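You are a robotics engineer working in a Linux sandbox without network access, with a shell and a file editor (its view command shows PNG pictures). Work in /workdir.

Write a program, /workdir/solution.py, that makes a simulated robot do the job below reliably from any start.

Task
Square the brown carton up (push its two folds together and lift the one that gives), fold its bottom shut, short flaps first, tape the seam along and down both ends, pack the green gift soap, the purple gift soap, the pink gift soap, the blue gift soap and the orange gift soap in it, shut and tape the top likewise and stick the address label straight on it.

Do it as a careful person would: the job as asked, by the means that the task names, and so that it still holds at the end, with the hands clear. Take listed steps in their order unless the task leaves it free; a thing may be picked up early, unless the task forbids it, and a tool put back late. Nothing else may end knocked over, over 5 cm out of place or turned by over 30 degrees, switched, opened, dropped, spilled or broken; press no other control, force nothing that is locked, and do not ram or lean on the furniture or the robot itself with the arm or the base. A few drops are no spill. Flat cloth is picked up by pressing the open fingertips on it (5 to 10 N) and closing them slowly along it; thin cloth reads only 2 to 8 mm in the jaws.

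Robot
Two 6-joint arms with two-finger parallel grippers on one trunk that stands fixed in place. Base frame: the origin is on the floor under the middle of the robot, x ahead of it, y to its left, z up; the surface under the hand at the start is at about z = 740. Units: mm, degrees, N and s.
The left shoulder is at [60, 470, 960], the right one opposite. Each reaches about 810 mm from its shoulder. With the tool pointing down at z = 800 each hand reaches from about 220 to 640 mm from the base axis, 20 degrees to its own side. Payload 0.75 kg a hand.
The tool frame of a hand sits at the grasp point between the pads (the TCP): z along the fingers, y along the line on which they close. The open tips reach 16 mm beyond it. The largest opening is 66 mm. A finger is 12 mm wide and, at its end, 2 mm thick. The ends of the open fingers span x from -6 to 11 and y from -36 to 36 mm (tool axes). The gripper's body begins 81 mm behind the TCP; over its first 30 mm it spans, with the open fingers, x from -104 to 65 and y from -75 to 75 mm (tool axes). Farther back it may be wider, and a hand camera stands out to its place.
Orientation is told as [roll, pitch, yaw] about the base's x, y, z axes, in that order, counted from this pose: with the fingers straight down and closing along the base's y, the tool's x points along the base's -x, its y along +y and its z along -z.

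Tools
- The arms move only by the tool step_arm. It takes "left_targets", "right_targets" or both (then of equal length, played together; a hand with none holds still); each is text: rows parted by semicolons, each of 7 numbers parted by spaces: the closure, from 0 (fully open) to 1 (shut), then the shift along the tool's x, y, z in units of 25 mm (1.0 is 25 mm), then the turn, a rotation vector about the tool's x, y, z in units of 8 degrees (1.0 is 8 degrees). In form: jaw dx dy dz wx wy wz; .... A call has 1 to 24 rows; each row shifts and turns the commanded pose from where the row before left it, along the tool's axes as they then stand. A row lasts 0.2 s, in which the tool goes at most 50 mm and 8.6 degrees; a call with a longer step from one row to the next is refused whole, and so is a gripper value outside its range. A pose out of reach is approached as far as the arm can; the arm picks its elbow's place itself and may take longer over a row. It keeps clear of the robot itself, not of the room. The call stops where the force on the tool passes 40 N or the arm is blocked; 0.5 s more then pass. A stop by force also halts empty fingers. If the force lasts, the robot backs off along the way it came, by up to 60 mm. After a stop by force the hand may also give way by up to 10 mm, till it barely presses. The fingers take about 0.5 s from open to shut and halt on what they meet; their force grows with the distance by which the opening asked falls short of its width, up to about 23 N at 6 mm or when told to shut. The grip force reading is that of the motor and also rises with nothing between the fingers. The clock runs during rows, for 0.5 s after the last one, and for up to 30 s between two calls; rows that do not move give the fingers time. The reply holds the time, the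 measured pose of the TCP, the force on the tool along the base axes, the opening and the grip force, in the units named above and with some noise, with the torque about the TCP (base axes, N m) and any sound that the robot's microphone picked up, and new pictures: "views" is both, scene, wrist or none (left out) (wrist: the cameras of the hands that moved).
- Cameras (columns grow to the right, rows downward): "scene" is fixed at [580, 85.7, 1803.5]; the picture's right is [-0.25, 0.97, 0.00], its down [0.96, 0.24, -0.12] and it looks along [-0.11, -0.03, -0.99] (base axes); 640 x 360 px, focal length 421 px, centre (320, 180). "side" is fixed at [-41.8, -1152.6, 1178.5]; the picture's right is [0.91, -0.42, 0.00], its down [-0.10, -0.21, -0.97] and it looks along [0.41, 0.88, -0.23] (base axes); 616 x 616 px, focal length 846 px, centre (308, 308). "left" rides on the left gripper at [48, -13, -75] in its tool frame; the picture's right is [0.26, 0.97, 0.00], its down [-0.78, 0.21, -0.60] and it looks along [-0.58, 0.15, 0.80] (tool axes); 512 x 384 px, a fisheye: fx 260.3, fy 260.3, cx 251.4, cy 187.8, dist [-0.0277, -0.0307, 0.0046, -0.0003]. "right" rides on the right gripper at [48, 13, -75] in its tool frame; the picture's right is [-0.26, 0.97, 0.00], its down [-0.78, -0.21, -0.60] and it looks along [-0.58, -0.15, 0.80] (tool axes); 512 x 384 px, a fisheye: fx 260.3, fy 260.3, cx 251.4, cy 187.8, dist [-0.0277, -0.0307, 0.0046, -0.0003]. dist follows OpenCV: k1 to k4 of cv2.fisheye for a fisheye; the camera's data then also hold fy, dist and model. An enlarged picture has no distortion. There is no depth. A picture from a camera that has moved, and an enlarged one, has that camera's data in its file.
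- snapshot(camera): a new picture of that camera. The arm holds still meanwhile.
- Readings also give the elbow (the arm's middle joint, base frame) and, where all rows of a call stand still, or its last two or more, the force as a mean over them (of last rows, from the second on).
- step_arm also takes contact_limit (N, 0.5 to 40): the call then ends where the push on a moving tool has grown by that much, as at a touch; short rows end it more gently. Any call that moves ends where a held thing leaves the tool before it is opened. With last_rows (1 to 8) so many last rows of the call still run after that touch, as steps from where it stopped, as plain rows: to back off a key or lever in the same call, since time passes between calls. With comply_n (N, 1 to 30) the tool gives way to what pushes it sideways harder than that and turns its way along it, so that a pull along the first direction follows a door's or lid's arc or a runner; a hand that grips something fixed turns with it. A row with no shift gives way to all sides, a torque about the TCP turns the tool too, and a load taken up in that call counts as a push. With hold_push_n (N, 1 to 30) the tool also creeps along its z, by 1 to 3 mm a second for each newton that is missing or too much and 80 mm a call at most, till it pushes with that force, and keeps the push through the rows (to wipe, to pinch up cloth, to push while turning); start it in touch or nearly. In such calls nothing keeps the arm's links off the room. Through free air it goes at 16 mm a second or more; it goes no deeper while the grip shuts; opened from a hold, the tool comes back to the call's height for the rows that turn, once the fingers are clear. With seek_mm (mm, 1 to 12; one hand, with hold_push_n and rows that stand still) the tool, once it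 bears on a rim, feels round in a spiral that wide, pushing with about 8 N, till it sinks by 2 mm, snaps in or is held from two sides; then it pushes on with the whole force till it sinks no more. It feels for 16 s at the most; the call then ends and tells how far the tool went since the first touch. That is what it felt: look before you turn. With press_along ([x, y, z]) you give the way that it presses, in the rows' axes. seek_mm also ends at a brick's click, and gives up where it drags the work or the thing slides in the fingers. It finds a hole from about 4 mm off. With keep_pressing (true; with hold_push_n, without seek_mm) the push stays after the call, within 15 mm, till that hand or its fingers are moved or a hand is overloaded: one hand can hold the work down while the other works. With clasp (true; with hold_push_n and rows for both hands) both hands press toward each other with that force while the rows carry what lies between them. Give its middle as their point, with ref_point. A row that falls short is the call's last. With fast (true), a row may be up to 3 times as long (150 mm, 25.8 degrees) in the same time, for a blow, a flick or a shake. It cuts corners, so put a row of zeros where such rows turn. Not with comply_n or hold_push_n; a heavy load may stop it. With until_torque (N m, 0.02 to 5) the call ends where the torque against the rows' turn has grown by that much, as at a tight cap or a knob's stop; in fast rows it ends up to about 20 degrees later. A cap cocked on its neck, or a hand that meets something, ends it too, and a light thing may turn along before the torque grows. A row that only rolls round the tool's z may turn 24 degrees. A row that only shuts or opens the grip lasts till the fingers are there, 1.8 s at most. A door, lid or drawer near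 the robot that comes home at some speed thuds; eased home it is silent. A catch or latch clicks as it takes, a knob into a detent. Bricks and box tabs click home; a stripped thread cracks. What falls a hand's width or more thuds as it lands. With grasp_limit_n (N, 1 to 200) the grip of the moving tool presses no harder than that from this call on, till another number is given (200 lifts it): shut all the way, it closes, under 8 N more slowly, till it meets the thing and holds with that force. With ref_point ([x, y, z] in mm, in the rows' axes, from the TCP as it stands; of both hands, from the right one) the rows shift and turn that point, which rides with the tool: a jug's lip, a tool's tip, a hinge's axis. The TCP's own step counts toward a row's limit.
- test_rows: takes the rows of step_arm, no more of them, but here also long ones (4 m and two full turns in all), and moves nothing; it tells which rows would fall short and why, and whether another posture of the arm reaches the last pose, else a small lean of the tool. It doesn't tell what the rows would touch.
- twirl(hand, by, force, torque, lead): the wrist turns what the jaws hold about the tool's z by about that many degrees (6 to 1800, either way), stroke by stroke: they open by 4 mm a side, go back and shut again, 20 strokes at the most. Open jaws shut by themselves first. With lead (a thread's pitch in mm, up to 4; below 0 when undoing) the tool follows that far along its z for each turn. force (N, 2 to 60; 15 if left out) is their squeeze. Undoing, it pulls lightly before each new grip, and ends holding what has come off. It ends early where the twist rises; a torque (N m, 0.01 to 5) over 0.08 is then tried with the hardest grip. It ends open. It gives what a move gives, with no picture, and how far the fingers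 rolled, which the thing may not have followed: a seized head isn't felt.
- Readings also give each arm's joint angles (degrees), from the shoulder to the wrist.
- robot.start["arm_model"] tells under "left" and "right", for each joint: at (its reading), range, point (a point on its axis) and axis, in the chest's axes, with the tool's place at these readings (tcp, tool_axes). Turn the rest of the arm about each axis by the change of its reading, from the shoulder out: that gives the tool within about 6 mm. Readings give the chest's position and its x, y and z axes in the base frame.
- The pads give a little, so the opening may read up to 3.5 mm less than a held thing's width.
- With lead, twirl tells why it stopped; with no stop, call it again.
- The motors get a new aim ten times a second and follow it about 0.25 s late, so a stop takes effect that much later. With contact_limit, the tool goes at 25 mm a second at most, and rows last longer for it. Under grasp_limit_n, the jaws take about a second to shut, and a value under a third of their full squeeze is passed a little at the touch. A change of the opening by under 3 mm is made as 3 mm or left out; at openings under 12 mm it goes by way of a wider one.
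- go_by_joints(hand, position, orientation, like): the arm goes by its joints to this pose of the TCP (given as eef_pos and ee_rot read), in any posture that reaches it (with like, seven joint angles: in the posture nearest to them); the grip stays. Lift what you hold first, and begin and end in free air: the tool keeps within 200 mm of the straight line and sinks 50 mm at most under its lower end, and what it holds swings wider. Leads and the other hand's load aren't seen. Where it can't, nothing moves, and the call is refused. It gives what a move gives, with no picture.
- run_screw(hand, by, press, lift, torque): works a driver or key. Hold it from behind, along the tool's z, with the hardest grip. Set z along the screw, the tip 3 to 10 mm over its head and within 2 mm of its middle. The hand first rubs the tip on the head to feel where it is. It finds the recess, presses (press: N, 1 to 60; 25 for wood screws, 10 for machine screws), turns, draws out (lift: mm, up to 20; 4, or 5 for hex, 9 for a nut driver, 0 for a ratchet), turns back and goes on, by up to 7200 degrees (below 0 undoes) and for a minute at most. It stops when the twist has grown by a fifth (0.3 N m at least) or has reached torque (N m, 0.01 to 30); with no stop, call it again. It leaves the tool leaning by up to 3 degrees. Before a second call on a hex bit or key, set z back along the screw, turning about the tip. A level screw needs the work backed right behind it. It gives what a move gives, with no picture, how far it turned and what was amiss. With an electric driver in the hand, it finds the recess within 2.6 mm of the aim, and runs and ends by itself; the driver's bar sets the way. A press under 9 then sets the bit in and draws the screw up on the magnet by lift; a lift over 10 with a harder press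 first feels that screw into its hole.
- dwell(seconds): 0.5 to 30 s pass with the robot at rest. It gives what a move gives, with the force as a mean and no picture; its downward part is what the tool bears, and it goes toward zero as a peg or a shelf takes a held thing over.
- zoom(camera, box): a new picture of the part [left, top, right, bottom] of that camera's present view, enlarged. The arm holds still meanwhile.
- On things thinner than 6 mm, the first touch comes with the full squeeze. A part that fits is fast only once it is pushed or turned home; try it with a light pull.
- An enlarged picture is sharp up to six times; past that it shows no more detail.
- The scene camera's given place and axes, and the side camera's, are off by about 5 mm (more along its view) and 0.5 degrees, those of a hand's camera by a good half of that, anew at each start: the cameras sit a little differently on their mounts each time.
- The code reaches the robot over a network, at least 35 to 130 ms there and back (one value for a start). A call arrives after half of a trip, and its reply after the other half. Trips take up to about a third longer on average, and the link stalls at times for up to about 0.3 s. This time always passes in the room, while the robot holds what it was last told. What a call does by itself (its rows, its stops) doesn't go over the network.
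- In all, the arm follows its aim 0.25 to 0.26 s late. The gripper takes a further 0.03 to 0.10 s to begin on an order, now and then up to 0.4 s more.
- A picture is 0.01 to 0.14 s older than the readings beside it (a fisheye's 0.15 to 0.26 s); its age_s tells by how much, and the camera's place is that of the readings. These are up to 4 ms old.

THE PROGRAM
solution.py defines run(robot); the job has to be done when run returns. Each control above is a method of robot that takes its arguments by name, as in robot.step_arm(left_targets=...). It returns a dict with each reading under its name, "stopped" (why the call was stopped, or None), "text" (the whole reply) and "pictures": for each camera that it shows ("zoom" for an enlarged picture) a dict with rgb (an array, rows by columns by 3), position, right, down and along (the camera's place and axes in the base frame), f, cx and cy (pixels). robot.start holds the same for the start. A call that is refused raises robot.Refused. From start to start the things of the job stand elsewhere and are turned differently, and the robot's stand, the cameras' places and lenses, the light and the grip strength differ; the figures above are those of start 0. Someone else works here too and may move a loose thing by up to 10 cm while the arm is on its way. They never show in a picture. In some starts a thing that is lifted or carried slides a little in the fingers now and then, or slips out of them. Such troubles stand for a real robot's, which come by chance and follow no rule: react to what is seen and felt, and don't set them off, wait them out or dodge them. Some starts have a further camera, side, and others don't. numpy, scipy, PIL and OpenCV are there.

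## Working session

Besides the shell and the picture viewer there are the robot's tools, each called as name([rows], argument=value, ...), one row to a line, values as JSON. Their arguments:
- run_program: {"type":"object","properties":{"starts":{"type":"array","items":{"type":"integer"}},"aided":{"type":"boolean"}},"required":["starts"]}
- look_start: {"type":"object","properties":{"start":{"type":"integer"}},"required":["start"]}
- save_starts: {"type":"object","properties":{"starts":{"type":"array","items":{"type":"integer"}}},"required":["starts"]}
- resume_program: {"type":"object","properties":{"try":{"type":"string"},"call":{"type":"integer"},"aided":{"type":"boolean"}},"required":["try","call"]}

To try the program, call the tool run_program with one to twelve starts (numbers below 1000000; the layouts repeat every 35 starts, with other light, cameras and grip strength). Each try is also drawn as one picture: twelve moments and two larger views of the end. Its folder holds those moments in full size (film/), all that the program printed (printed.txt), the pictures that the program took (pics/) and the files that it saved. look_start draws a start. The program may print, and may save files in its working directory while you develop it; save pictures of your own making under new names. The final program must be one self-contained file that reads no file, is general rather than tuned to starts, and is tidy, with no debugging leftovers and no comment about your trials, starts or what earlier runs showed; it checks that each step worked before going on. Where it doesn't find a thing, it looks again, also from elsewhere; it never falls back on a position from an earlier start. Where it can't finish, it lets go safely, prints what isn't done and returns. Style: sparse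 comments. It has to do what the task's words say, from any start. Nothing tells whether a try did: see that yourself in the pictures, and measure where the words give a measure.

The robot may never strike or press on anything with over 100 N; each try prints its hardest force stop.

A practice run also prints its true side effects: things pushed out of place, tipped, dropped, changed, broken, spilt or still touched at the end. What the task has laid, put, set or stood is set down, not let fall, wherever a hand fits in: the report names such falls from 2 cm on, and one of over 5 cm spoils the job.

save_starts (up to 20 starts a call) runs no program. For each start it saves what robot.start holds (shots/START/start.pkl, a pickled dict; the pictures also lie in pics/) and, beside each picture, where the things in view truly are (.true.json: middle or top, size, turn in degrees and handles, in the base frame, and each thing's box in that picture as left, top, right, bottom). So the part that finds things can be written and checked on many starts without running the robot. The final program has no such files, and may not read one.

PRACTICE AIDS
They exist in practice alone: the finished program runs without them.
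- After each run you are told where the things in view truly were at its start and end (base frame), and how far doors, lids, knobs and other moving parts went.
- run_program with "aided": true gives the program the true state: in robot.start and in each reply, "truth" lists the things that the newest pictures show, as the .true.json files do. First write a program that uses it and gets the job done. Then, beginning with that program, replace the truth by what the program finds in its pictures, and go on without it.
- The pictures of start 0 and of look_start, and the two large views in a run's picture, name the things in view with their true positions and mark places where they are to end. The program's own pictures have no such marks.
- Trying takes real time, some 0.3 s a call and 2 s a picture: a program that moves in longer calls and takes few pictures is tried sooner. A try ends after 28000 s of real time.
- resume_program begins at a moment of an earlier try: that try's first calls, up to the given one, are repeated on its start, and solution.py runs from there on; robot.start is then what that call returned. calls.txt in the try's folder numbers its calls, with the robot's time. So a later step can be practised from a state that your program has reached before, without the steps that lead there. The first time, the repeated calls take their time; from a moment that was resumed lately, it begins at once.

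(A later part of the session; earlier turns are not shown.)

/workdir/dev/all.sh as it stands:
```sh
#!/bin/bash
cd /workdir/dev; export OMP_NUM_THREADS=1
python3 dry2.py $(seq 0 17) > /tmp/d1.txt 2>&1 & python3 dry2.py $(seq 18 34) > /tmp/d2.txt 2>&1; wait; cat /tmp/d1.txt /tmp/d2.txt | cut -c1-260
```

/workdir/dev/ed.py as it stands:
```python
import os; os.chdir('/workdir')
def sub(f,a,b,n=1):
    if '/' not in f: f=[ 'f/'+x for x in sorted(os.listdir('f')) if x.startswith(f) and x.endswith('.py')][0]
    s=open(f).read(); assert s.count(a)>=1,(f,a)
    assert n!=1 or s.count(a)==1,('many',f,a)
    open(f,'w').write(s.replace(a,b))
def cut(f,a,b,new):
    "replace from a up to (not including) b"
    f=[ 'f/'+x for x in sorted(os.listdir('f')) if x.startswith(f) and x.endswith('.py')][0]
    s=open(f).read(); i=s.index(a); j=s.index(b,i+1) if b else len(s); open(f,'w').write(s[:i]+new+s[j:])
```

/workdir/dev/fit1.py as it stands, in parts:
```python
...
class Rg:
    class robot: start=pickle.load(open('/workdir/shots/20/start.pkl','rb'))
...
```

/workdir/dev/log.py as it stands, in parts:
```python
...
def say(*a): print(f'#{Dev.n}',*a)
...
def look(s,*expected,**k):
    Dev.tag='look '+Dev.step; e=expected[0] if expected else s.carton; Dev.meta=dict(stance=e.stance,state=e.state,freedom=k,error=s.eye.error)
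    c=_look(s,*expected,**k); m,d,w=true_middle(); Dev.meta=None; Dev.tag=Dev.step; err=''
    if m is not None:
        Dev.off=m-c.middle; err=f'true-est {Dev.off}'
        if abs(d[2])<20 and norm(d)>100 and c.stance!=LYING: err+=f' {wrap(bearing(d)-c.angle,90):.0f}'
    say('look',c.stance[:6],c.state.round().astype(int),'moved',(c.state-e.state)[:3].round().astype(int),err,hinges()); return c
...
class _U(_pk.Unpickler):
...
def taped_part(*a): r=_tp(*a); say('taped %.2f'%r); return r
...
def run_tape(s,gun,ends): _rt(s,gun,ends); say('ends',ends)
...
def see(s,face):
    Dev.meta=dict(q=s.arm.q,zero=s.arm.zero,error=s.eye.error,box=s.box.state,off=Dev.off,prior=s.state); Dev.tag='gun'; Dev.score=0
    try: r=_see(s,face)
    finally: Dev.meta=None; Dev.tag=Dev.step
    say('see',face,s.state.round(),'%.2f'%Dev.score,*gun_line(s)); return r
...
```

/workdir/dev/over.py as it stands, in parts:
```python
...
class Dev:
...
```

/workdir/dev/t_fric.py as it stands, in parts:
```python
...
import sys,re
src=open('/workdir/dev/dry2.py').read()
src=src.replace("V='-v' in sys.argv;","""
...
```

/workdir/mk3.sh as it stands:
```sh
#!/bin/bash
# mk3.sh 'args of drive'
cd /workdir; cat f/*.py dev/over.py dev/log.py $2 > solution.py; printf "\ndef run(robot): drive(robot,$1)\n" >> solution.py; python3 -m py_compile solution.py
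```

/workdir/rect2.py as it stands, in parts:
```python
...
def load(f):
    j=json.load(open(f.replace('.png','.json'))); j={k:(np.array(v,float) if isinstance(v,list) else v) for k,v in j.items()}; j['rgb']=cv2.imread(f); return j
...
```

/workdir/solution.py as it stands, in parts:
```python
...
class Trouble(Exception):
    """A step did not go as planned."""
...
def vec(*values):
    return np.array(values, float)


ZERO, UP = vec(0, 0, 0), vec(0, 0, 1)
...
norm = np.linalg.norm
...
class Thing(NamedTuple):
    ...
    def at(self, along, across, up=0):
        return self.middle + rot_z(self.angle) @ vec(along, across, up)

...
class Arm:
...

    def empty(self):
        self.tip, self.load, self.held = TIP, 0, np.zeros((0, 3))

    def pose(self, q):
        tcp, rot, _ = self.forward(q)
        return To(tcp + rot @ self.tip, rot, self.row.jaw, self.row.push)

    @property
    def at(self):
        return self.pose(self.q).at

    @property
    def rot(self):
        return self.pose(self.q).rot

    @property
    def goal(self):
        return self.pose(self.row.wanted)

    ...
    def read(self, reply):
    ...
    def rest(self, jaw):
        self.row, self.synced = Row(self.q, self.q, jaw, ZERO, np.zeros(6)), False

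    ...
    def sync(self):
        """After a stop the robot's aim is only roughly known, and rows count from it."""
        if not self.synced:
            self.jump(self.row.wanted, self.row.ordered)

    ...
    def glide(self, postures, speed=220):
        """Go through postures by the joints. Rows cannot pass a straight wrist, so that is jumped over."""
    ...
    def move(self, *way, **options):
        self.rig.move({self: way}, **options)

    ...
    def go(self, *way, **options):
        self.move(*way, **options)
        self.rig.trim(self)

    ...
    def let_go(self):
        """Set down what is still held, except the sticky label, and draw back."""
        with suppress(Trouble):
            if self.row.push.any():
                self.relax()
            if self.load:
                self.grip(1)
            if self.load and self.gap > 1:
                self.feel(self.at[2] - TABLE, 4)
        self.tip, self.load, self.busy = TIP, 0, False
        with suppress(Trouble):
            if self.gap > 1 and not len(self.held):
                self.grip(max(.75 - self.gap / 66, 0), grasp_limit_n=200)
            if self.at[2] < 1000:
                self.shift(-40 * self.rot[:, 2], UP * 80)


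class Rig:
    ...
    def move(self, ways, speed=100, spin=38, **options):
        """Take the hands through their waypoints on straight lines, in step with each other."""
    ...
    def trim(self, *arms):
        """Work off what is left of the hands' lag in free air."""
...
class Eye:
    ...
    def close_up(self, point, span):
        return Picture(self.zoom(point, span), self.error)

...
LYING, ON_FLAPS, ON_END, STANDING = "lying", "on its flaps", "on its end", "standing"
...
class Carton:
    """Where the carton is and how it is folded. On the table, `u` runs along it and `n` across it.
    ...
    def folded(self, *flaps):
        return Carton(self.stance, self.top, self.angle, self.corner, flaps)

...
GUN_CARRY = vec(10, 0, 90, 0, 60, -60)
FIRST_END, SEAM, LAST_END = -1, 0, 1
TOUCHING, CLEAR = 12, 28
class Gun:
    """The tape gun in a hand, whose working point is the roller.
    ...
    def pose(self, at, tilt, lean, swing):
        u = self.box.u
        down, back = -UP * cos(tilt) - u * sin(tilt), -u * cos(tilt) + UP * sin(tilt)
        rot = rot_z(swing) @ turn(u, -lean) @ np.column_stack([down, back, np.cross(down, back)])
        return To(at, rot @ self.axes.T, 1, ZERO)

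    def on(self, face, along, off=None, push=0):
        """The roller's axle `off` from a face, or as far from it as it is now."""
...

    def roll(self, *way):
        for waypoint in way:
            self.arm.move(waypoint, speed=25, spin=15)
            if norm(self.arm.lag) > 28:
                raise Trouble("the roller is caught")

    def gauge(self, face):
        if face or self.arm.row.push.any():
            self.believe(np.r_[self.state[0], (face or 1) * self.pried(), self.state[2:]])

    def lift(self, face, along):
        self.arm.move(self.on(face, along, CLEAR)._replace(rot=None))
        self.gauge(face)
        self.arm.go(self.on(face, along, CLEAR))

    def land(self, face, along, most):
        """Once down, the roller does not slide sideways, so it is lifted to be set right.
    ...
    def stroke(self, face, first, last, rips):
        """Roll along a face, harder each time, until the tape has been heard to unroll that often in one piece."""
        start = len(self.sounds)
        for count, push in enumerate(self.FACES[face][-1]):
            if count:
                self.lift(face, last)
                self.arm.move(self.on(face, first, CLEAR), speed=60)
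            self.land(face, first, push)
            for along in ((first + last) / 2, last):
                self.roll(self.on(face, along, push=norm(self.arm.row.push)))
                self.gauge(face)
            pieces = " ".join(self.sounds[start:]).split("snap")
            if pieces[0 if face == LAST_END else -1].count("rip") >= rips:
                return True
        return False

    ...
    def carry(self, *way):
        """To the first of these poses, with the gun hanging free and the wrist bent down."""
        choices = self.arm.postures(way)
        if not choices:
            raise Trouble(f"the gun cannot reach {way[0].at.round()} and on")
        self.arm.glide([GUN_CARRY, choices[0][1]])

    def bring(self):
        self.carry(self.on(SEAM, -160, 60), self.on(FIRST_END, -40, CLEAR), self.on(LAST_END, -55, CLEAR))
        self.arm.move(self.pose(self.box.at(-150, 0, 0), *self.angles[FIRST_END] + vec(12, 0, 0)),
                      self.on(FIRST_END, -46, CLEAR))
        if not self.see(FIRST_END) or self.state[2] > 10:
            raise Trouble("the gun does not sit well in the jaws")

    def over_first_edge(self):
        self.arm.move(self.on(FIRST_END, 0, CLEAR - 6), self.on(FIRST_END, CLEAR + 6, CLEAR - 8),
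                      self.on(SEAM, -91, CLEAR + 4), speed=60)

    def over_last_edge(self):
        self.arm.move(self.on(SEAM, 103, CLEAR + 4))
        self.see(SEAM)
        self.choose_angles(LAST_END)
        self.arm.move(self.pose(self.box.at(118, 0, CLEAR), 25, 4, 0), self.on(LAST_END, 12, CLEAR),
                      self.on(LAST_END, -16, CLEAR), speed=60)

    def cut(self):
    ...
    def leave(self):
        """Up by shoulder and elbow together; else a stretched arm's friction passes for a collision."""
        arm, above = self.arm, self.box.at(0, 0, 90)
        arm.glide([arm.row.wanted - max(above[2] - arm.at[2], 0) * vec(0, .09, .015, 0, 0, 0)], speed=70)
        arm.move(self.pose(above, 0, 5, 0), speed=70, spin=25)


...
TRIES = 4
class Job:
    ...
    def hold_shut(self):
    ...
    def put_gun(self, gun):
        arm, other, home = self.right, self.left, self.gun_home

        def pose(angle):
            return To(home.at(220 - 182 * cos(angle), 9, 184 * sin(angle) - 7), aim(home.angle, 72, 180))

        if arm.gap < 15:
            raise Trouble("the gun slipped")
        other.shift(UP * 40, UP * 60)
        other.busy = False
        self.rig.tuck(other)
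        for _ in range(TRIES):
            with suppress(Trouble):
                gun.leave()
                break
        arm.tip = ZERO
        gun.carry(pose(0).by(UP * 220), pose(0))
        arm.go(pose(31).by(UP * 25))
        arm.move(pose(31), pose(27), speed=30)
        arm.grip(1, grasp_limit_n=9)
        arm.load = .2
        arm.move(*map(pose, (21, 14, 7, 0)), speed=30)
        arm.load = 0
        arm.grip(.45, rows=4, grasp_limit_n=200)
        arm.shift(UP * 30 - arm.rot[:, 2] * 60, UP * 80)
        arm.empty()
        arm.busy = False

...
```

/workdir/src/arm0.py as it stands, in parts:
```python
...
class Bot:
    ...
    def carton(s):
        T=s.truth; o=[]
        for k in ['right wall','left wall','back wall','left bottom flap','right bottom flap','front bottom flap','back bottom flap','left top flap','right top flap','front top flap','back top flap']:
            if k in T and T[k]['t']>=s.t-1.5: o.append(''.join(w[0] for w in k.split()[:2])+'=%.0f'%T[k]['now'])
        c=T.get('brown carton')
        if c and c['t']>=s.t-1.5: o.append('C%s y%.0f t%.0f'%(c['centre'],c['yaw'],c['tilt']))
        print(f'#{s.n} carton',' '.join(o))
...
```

```bash
cd /workdir && cat > /tmp/e3.py <<'EOF'
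import sys; sys.path.insert(0,'/workdir/dev')
from ed import *
sub('f','''    def roll(self, *way):
        for waypoint in way:
            self.arm.move(waypoint, speed=25, spin=15)
            if norm(self.arm.lag) > 28:
                raise Trouble("the roller is caught")
''','''    def roll(self, waypoint):
        self.arm.move(waypoint, speed=25, spin=15)
        if norm(self.arm.lag) > 28:
            raise Trouble("the roller is caught")

    def persist(self, move):
        """A stretched arm's friction can pass for a collision, so a move through free air goes on more slowly."""
        for speed in (60, 25):
            with suppress(Trouble):
                return move(speed=speed)
        move(speed=12)

    def fly(self, *way):
        for waypoint in way:
            self.persist(lambda speed: self.arm.move(waypoint, speed=speed, spin=speed / 2))
        self.arm.sync()
''')
sub('f','''        self.arm.move(self.on(face, along, CLEAR)._replace(rot=None))
        self.gauge(face)
        self.arm.go(self.on(face, along, CLEAR))
''','''        self.fly(self.on(face, along, CLEAR)._replace(rot=None))
        self.gauge(face)
        self.fly(self.on(face, along, CLEAR))
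        self.arm.rig.trim(self.arm)
''')
cut('f','''        start = len(self.sounds)
''','''    @property
    def cuts''','''        def unrolled():
            return " ".join(self.sounds[start:]).split("snap")[0 if face == LAST_END else -1].count("rip")

        def roll_to(along):
            self.roll(self.on(face, along, push=norm(self.arm.row.push)))
            self.gauge(face)

        start = len(self.sounds)
        for count, push in enumerate(self.FACES[face][-1]):
            if count:
                self.lift(face, last)
                self.fly(self.on(face, first, CLEAR))
            self.land(face, first, push)
            roll_to((first + last) / 2)
            roll_to(last)
            for sag in (8, 15):
                if face == FIRST_END and 0 < unrolled() < rips and self.arm.at[2] < self.box.top[2]:
                    roll_to(last + sag)
            if unrolled() >= rips:
                return True
        return False

''')
sub('f','''        self.arm.glide([GUN_CARRY, choices[0][1]])
''','''        self.persist(lambda speed: self.arm.glide([GUN_CARRY, choices[0][1]], 3.5 * speed))
''')
sub('f','''        self.arm.move(self.pose(self.box.at(-150, 0, 0), *self.angles[FIRST_END] + vec(12, 0, 0)),
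                      self.on(FIRST_END, -46, CLEAR))
''','''        self.fly(self.pose(self.box.at(-150, 0, 0), *self.angles[FIRST_END] + vec(12, 0, 0)), self.on(FIRST_END, -46, CLEAR))
''')
sub('f','''        self.arm.move(self.on(FIRST_END, 0, CLEAR - 6), self.on(FIRST_END, CLEAR + 6, CLEAR - 8),
                      self.on(SEAM, -91, CLEAR + 4), speed=60)
''','''        self.fly(self.on(FIRST_END, self.arm.goal.at[2] - self.box.top[2] + 2, CLEAR - 6),
                 self.on(FIRST_END, CLEAR + 6, CLEAR - 8), self.on(SEAM, -91, CLEAR + 4))
''')
sub('f','''        self.arm.move(self.on(SEAM, 103, CLEAR + 4))
''','''        self.fly(self.on(SEAM, 103, CLEAR + 4))
''')
sub('f','''        self.arm.move(self.pose(self.box.at(118, 0, CLEAR), 25, 4, 0), self.on(LAST_END, 12, CLEAR),
                      self.on(LAST_END, -16, CLEAR), speed=60)
''','''        self.fly(self.pose(self.box.at(118, 0, CLEAR), 25, 4, 0), self.on(LAST_END, 12, CLEAR), self.on(LAST_END, -16, CLEAR))
''')
cut('f','''        """Up by shoulder and elbow together''',None,'''        """Up by shoulder and elbow together, which a stretched arm does with the least friction."""
        arm, above = self.arm, self.box.at(0, 0, 90)
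        raised = arm.row.wanted - max(above[2] - arm.at[2], 0) * vec(0, .09, .02, 0, 0, 0)
        self.persist(lambda speed: arm.glide([raised], speed))
        self.fly(self.pose(above, 0, 5, 0))


''')
sub('g','''        for _ in range(TRIES):
            with suppress(Trouble):
                gun.leave()
                break
''','''        with suppress(Trouble):
            gun.leave()
''')
EOF
python3 /tmp/e3.py; grep -n "\.roll(" f/*.py; sed -n '/^def run(robot)/,$p' runs/140_start131/solution.py | tail -40
```

```text
f/d_fit.py:18:        ends = np.roll(np.arange(len(corners)).reshape(-1, 4), -1, axis=1).ravel()
f/d_fit.py:69:    return [[(*a, bottom), (*b, bottom), (*b, top), (*a, top)] for a, b in zip(outline, np.roll(outline, -1, axis=0))]
f/f_gun.py:130:            self.roll(self.on(face, along, TOUCHING))
f/f_gun.py:143:            self.roll(self.on(face, along, push=norm(self.arm.row.push)))
f/f_gun.py:193:                self.roll(self.pose(pressing.at, tilt, *self.angles[LAST_END][1:]).pushing(pressing.push))
Gun.believe=believe
def gun_line(g):
    s,b=g.arm,g.box; X,G=true_gun(s); f=lambda v:vec(v@b.u,v@b.n,v[2])
    out=['goal',f(s.goal.at-b.top).round(),'read',f(s.at-b.top).round(),'F%.0f g%.1f'%(norm(s.row.push),s.gap)]
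    if X is not None: out+=['true',f(X-Dev.off*vec(1,1,0)-b.top).round(),Rotation.from_matrix(s.rot.T@G@GUN_IN_HAND.T).as_euler('yzx',True).round(),'tls %.0f %.0f %.0f'%(atan(-f(G[:,0])[0],-G[2,0]),acos(G[2,2])-90,wrap(bearing(G[:,2])-b.angle+180))]
    return out
_see=Gun.see
def see(s,face):
    Dev.meta=dict(q=s.arm.q,zero=s.arm.zero,error=s.eye.error,box=s.box.state,off=Dev.off,prior=s.state); Dev.tag='gun'; Dev.score=0
    try: r=_see(s,face)
    finally: Dev.meta=None; Dev.tag=Dev.step
    say('see',face,s.state.round(),'%.2f'%Dev.score,*gun_line(s)); return r
Gun.see=see
_fit=Edges.fit
def fit_(s,*a): r=_fit(s,*a); Dev.score=r[1]; return r
Edges.fit=fit_
_st=Gun.stroke
def stroke(s,*a):
    k=len(s.sounds); r=_st(s,*a); n=s.sounds[k:].count('rip'); peek(Dev.job,s.arm.at+UP*40,380); say('stroke',a,r,n,*gun_line(s)); return r
Gun.stroke=stroke
def run(robot):
    Dev.robot=robot; Dev.n,Dev.off,job=_U(open('/workdir/runs/136_start131/ck5.pkl','rb')).load(); Dev.job=job; Dev.off=ZERO
    for a in job.rig.arms: a.read(robot.start); a.rest(1)
    a=job.right; a.load=.4; a.busy=True; job.left.busy=False
    job.look(Carton(STANDING,vec(393,-6,740),56,88,(90,90,90,90)))
    g=Gun(a,job.eye,job.carton); g.snug=21.9; g.gauge(FIRST_END); box=job.carton
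    job.hold_shut()
    def line(t): job.eye.zoom(a.at+UP*40,380); say(t,*gun_line(g),'f',np.round(a.force))
    a.sync(); g.see(FIRST_END); g.lift(FIRST_END,-20)
    for ends in ((-24,-2,6,14,22),(-24,)):
        a.move(g.on(FIRST_END,-46,CLEAR),speed=60)
        g.land(FIRST_END,-46,7)
        for along in ends:
            g.roll(g.on(FIRST_END,along,push=norm(a.row.push))); g.gauge(FIRST_END); line(along)
        a.move(g.on(FIRST_END,along,CLEAR-6),speed=60); line('off')
        for z in (10,22,34,46,70,100):
            try: a.move(g.on(FIRST_END,z,CLEAR-6),speed=60)
            except Trouble: a.sync()
            line('up%d'%z)
        a.move(g.on(FIRST_END,20,CLEAR+6),speed=60)
```

```bash
cd /workdir && for f in runs/13[0234]_start*/log.txt; do awk -v f=$f '/ == /{s=$3} /NOTE/ && !/heard/ && (s==5||s==17){print f, s, substr($0,1,130)}' $f; done | head -20
```

```text
(no output)
```

```bash
cd /workdir && ./mk3.sh "" && dev/all.sh | cut -c1-150 | head -40; cat f/*.py dev/over.py dev/log.py > solution.py; cat >> solution.py <<'EOF'

def run(robot):
    Dev.robot=robot; Dev.n,Dev.off,job=_U(open('/workdir/runs/136_start131/ck5.pkl','rb')).load(); Dev.job=job; Dev.off=ZERO
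    for a in job.rig.arms: a.read(robot.start); a.rest(1)
    a=job.right; a.load=.4; a.busy=True; job.left.busy=False
    job.look(Carton(STANDING,vec(393,-6,740),56,88,(90,90,90,90)))
    g=Gun(a,job.eye,job.carton); g.snug=21.9; g.gauge(FIRST_END); box=job.carton
    job.hold_shut()
    a.sync(); g.see(FIRST_END); g.lift(FIRST_END,-20); g.fly(g.on(FIRST_END,-46,CLEAR))
    g.bring=lambda:None; ends=set()
    try: job.run_tape(g,ends)
    except Trouble as t: say('TROUBLE',t)
    job.put_gun(g)
    box=job.look(job.carton.folded(90,90,90,90)); taped_part(job.eye.close_up(box.top,300),box)
EOF
```

```text
0 t1114  | | near lift_fold21 fold_short_21 run_tape28 hold_short_23 fold_top25 lay_label6 
1 t1133 take_label.r:deck-6 lay_label.r:deck-18 | | near lift_fold21 fold_short_25 run_tape28 hold_short_23 fold_top25 lay_label10 
2 t1091 lay_label.r:deck-4 | | near lift_fold21 fold_short_21 run_tape28 hold_short_23 fold_top25 lay_label8 
3 t1085 pin.l:deck-13 unpin.l:deck-1 lay_label.r:deck-1 | | near lift_fold21 fold_short_21 run_tape28 hold_short_23 fold_top25 lay_label9 
4 t1087  | | near lift_fold21 fold_short_21 run_tape28 hold_short_23 fold_top25 lay_label9 
5 t1095  | | near lift_fold21 fold_short_21 run_tape28 hold_short_23 fold_top25 lay_label6 
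6 t1115  | | near lift_fold21 run_tape28 hold_short_23 fold_top25 lay_label6 
7 t1075  | | near lift_fold22 fold_short_21 run_tape28 hold_short_23 fold_top25 lay_label9 
8 t1083  | | near lift_fold21 fold_short_21 run_tape28 hold_short_23 fold_top25 lay_label9 
9 t1101  | | near lift_fold21 fold_short_23 run_tape28 hold_short_23 fold_top25 lay_label6 
10 t1119 lay_label.r:deck-7 | | near lift_fold22 fold_short_27 run_tape28 hold_short_23 fold_top25 lay_label7 
11 t1090  | | near lift_fold21 fold_short_21 run_tape28 hold_short_23 fold_top25 lay_label6 
12 t1117 lay_label.r:deck-7 | | near lift_fold21 fold_short_27 run_tape28 hold_short_23 fold_top25 lay_label7 
13 t1120 lay_label.r:deck-7 | | near lift_fold21 fold_short_27 run_tape28 hold_short_23 fold_top25 lay_label7 
14 t1093  | | near lift_fold21 fold_short_21 run_tape28 hold_short_23 fold_top25 lay_label6 
15 t1118 pin.l:deck-5 lay_label.r:deck-23 | | near lift_fold21 fold_short_25 run_tape28 hold_short_23 fold_top25 lay_label10 
16 t1083 pin.l:deck-5 take_label.r:deck-1 lay_label.r:deck-15 | | near lift_fold21 fold_short_21 run_tape28 hold_short_23 fold_top25 lay_label11 
17 t1082  | | near lift_fold21 fold_short_21 run_tape28 hold_short_23 fold_top25 lay_label9 
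18 t1091 take_label.r:deck-4 lay_label.r:deck-5 | | near lift_fold21 fold_short_21 run_tape28 hold_short_23 fold_top25 lay_label8 
19 t1080  | | near lift_fold21 fold_short_19 run_tape29 hold_short_23 fold_top25 lay_label6 
20 t1090 lay_label.r:deck-4 | | near lift_fold21 fold_short_21 run_tape28 hold_short_23 fold_top25 lay_label8 
21 t1091 lay_label.r:deck-1 | | near lift_fold21 fold_short_21 run_tape28 hold_short_23 fold_top25 lay_label9 
22 t1093  | | near lift_fold21 fold_short_21 run_tape28 hold_short_23 fold_top25 lay_label6 
23 t1085  | | near lift_fold21 fold_short_21 run_tape28 hold_short_23 fold_top25 lay_label9 
24 t1090 take_label.r:deck-17 lay_label.r:deck-6 | | near lift_fold21 fold_short_21 run_tape28 hold_short_23 fold_top25 lay_label10 
25 t1086 pin.l:deck-5 lay_label.r:deck-16 | | near lift_fold21 fold_short_21 run_tape28 hold_short_23 fold_top25 lay_label11 
26 t1085  | | near lift_fold22 fold_short_20 run_tape28 hold_short_23 fold_top25 lay_label10 
27 t1117 pin.l:deck-13 unpin.l:deck-1 lay_label.r:deck-23 | | near lift_fold21 fold_short_25 run_tape28 hold_short_23 fold_top25 lay_label10 
28 t1123 .r:m2 put_gun.r:m1 clasp.r:m2 take_label.r:m2 | | near lift_fold23 run_tape28 hold_short_23 fold_top25 lay_label6 
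29 t1117 pin.l:deck-29 unpin.l:deck-17 take_label.r:deck-13 lay_label.r:deck-23 | | near lift_fold21 fold_short_25 run_tape28 hold_short_23 fold_top25
30 t1093 pin.l:deck-5 lay_label.r:deck-18 | | near lift_fold21 fold_short_21 run_tape28 hold_short_23 fold_top25 lay_label11 
31 t1086 pack.l:card-25 | | near lift_fold21 fold_short_21 run_tape28 hold_short_23 fold_top25 lay_label9 
32 t1106 pin.l:deck-9 take_label.r:deck-12 lay_label.r:deck-17 | | near lift_fold21 fold_short_21 run_tape28 hold_short_23 fold_top25 lay_label11 
33 t1082  | | near lift_fold21 fold_short_17 hold_short_23 fold_top25 lay_label6 
34 t1124 pin.l:deck-5 lay_label.r:deck-4 | | near lift_fold21 fold_short_21 run_tape28 hold_short_23 fold_top25 lay_label8 
```

resume_program(try="135_start131", call=1260, aided=true)

```text
start 131: the program ran to its end; ended at 2034 s after 109 calls; force stops 3, the hardest at 40 N; side effects: none; picture: runs/141_start131/film.png
truly, at the start (base frame, mm): brown carton middle [401.0, 159.0, 742.0], turned -66.0 degrees; green gift soap middle [507.0, 360.0, 764.0], turned 73.0 degrees; brown carton inside top [364.0, 143.0, 818.0], turned -66.0 degrees; purple gift soap middle [545.0, 463.0, 764.0], turned 66.0 degrees; pink gift soap middle [427.0, 389.0, 764.0], turned 68.0 degrees; blue gift soap middle [465.0, 493.0, 764.0], turned 75.0 degrees; orange gift soap middle [366.0, 470.0, 764.0], turned 72.0 degrees; address label middle [365.0, -337.0, 824.0], turned -89.0 degrees; brown carton back bottom flap middle [385.0, -12.0, 751.0], turned to 0.0 degrees (shut 90.0, open 0.0); brown carton back wall middle [461.0, 22.0, 751.0], turned to 178.0 degrees (shut 90.0, open 0.0); brown carton front bottom flap middle [324.0, 125.0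, 742.0], turned to 0.0 degrees (shut 90.0, open 0.0); brown carton left bottom flap middle [313.0, 159.0, 748.0], turned to 0.0 degrees (shut 90.0, open 0.0); brown carton back top flap middle [538.0, 56.0, 751.0], turned to 0.0 degrees (shut 90.0, open 0.0); brown carton left wall middle [386.0, 191.0, 748.0], turned to 2.0 degrees (shut 90.0, open 0.0); red tape gun middle [451.0, -209.0, 778.0], turned 1.0 degrees; brown carton front top flap middle [477.0, 193.0, 742.0], turned to 0.0 degrees (shut 90.0, open 0.0)
truly, at the end (base frame, mm): brown carton middle [353.0, -73.0, 787.0], turned 147.0 degrees; address label middle [365.0, -337.0, 824.0], turned -89.0 degrees
truly, parts that move: brown carton back bottom flap turns from 90 (shut) to 0 (open) degrees: 0 at the start, 0 to 90 on the way, 90 at the end; brown carton back wall turns from 90 (shut) to 0 (open) degrees: 178 at the start, 92.4 to 178 on the way, 92.4 at the end; brown carton front bottom flap turns from 90 (shut) to 0 (open) degrees: 0 at the start, 0 to 0 on the way, 0 at the end; brown carton left bottom flap turns from 90 (shut) to 0 (open) degrees: 0 at the start, 0 to 0 on the way, 0 at the end; brown carton back top flap turns from 90 (shut) to 0 (open) degrees: 0 at the start, 0 to 90.3 on the way, 90.2 at the end; brown carton left wall turns from 90 (shut) to 0 (open) degrees: 2 at the start, 2 to 87.6 on the way, 87.6 at the end; brown carton front top flap turns from 90 (shut) to 0 (open) degrees: 0 at the start, 0 to 90.2 on the way, 90.1 at the end; brown carton left top flap turns from 90 (shut) to 0 (open) degrees: 90 at the start, 89.9 to 90 on the way, 89.9 at the end
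```

```bash
cd /workdir && cut -c1-190 runs/141_start131/log.txt
```

```text
#244 look standi [387  -1  57  88  90  90  90  90] moved [-6  5  1] true-est [ 5.5 -6.1 -1. ] 2 w88 b[? ? ? ?] t[90 90 90 90]
#254 followed 4 l at [91.  0.  7.] lag [ 1. -0. -2.] push [ 1. -0.  1.]
#257 FORCE l 27 [-4. 10. 25.] [ 68.  20. 116. -72.  23. 104.] ['<module>', 'hold_shut', 'hold_down']
#257 end hold_shut lz841 rz816
#259 see -1 [10. -5.  0. -0.  2.] 0.55 goal [-130.  -16.  -19.] read [-129.  -21.  -32.] F0 g23.3 true [-131.  -17.  -43.] [ 9. -8.  1.] tls -46 6 -1
#261 STOP stopped in row 1 (right hand): the force on the tool passed its limit at 40 N (t
#261 FORCE r 4 [-3. -1. -1.] [ 10.  54.  66.  84.  65. -61.] ['lift', 'fly', 'persist']
#267 see -1 [11. -5.  0. -1.  2.] 0.51 goal [-139.   -1.  -43.] read [-137.   -1.  -44.] F0 g23.2 true [-140.    1.  -53.] [10. -7.  1.] tls -47 12 -6
#274 NOTE heard: snap, rip
#278 see -1 [12. -2.  0. -2.  3.] 0.60 goal [-126.   -2.  -44.] read [-126.   -3.  -42.] F5 g22.4 true [-129.   -1.  -53.] [11. -4.  1.] tls -48 5 -3
#279 NOTE heard: snap, rip
#279 FORCE r 30 [ 28.   2. -12.] [ 12.  55.  59.  76.  65. -53.] ['stroke', 'roll_to', 'roll']
#280 NOTE heard: rip
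#281 stroke (-1, -46, -2, 2) True 3 goal [-129.   -0.   -5.] read [-127.   -1.  -13.] F5 g22.9 true [-127.    0.  -20.] [11. -6.  1.] tls -47 6 -2
#283 STOP stopped in row 4 (right hand): the force on the tool passed its limit at 40 N (t
#283 FORCE r 4 [ 3.  1. -2.] [ 12.  53.  56.  73.  66. -44.] ['over_first_edge', 'fly', 'persist']
#284 STOP stopped in row 3 (right hand): the force on the tool passed its limit at 40 N (t
#284 FORCE r 4 [ 4.  0. -2.] [ 12.  53.  57.  73.  65. -44.] ['over_first_edge', 'fly', 'persist']
#288 see 0 [ 9. -1.  0. -3.  4.] 0.52 goal [-81.  13.  38.] read [-83.  12.  36.] F0 g21.9 true [-87.  17.  30.] [8. 0. 2.] tls -24 2 -7
#293 NOTE heard: rip
#299 see 0 [10.  0.  0.  2.  1.] 0.50 goal [-99.   1.  16.] read [-100.   -5.   12.] F5 g22.7 true [-87.  -1.  13.] [ 9.  4. -1.] tls -25 -1 -4
#300 NOTE heard: rip, rip
#301 NOTE heard: rip, rip
#302 stroke (0, -91, 30, 3) True 5 goal [31.  3. 17.] read [24.  1. 16.] F5 g22.8 true [29. -5. 14.] [11.  3. -3.] tls -22 -0 1
#307 FORCE l 27 [-6.  9. 24.] [ 38.  30.  97.  59.  37. -92.] ['run_tape', 'run_tape', 'hold_down']
#308 FORCE l 30 [-9. 10. 27.] [ 38.  30.  97.  59.  36. -92.] ['run_tape', 'run_tape', 'hold_down']
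#309 see 0 [12.  3.  0.  0.  2.] 0.47 goal [30. -4. 15.] read [23. -6. 14.] F5 g22.8 true [31. -7. 15.] [11.  3. -3.] tls -22 -0 1
#310 NOTE heard: rip
#311 NOTE heard: rip
#312 stroke (0, 30, 103, 2) True 2 goal [103.   3.  16.] read [97.  2. 15.] F5 g22.8 true [101.  -1.  14.] [13.  5. -1.] tls -22 -0 -0
#314 see 0 [12. -1.  0.  2.  2.] 0.51 goal [89.  2. 25.] read [90. -1. 20.] F0 g21.9 true [98.  0. 19.] [11. -0. -1.] tls -19 2 2
#318 see 1 [13. -3.  0.  3. -1.] 0.47 goal [136.  -2. -14.] read [141.  -2. -17.] F0 g21.9 true [152.   3. -24.] [12.  0. -0.] tls 58 2 1
#323 FORCE r 28 [ -4.  25. -10.] [ 98.  51.  60. -83.  67.  42.] ['stroke', 'land', 'roll']
#325 FORCE r 29 [ -6.  26. -11.] [ 97.  51.  60. -83.  68.  42.] ['stroke', 'stroke', 'land']
#326 NOTE heard: rip
#329 see 1 [15. 14.  0.  4.  2.] 0.48 goal [136.   1. -27.] read [129.   6. -25.] F6 g25.1 true [130.   3. -24.] [14. 11. -2.] tls 56 2 -3
#331 NOTE heard: rip, snap, rip
#332 stroke (1, -16, -60, 2) True 3 goal [129.   3. -61.] read [129.   5. -58.] F6 g25.3 true [128.  -1. -55.] [15. 13. -1.] tls 61 0 -0
#334 NOTE heard: snap
#335 ends {1, -1}
#346 gap 22.1 N 10.3 lag [-0.2 -1.5 -1.8]
#349 end put_gun
#351 look standi [388  -1  57  88  90  90  90  90] moved [1 0 0] true-est [ 4.8 -5.8 -1. ] 3 w88 b[90 ? ? 90] t[90 90 90 90]
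#352 taped 1.00
```

```bash
cd /workdir && mkdir -p bak/142 && cp f/*.py bak/142/ && ./mk3.sh ""
```

```text
(no output)
```

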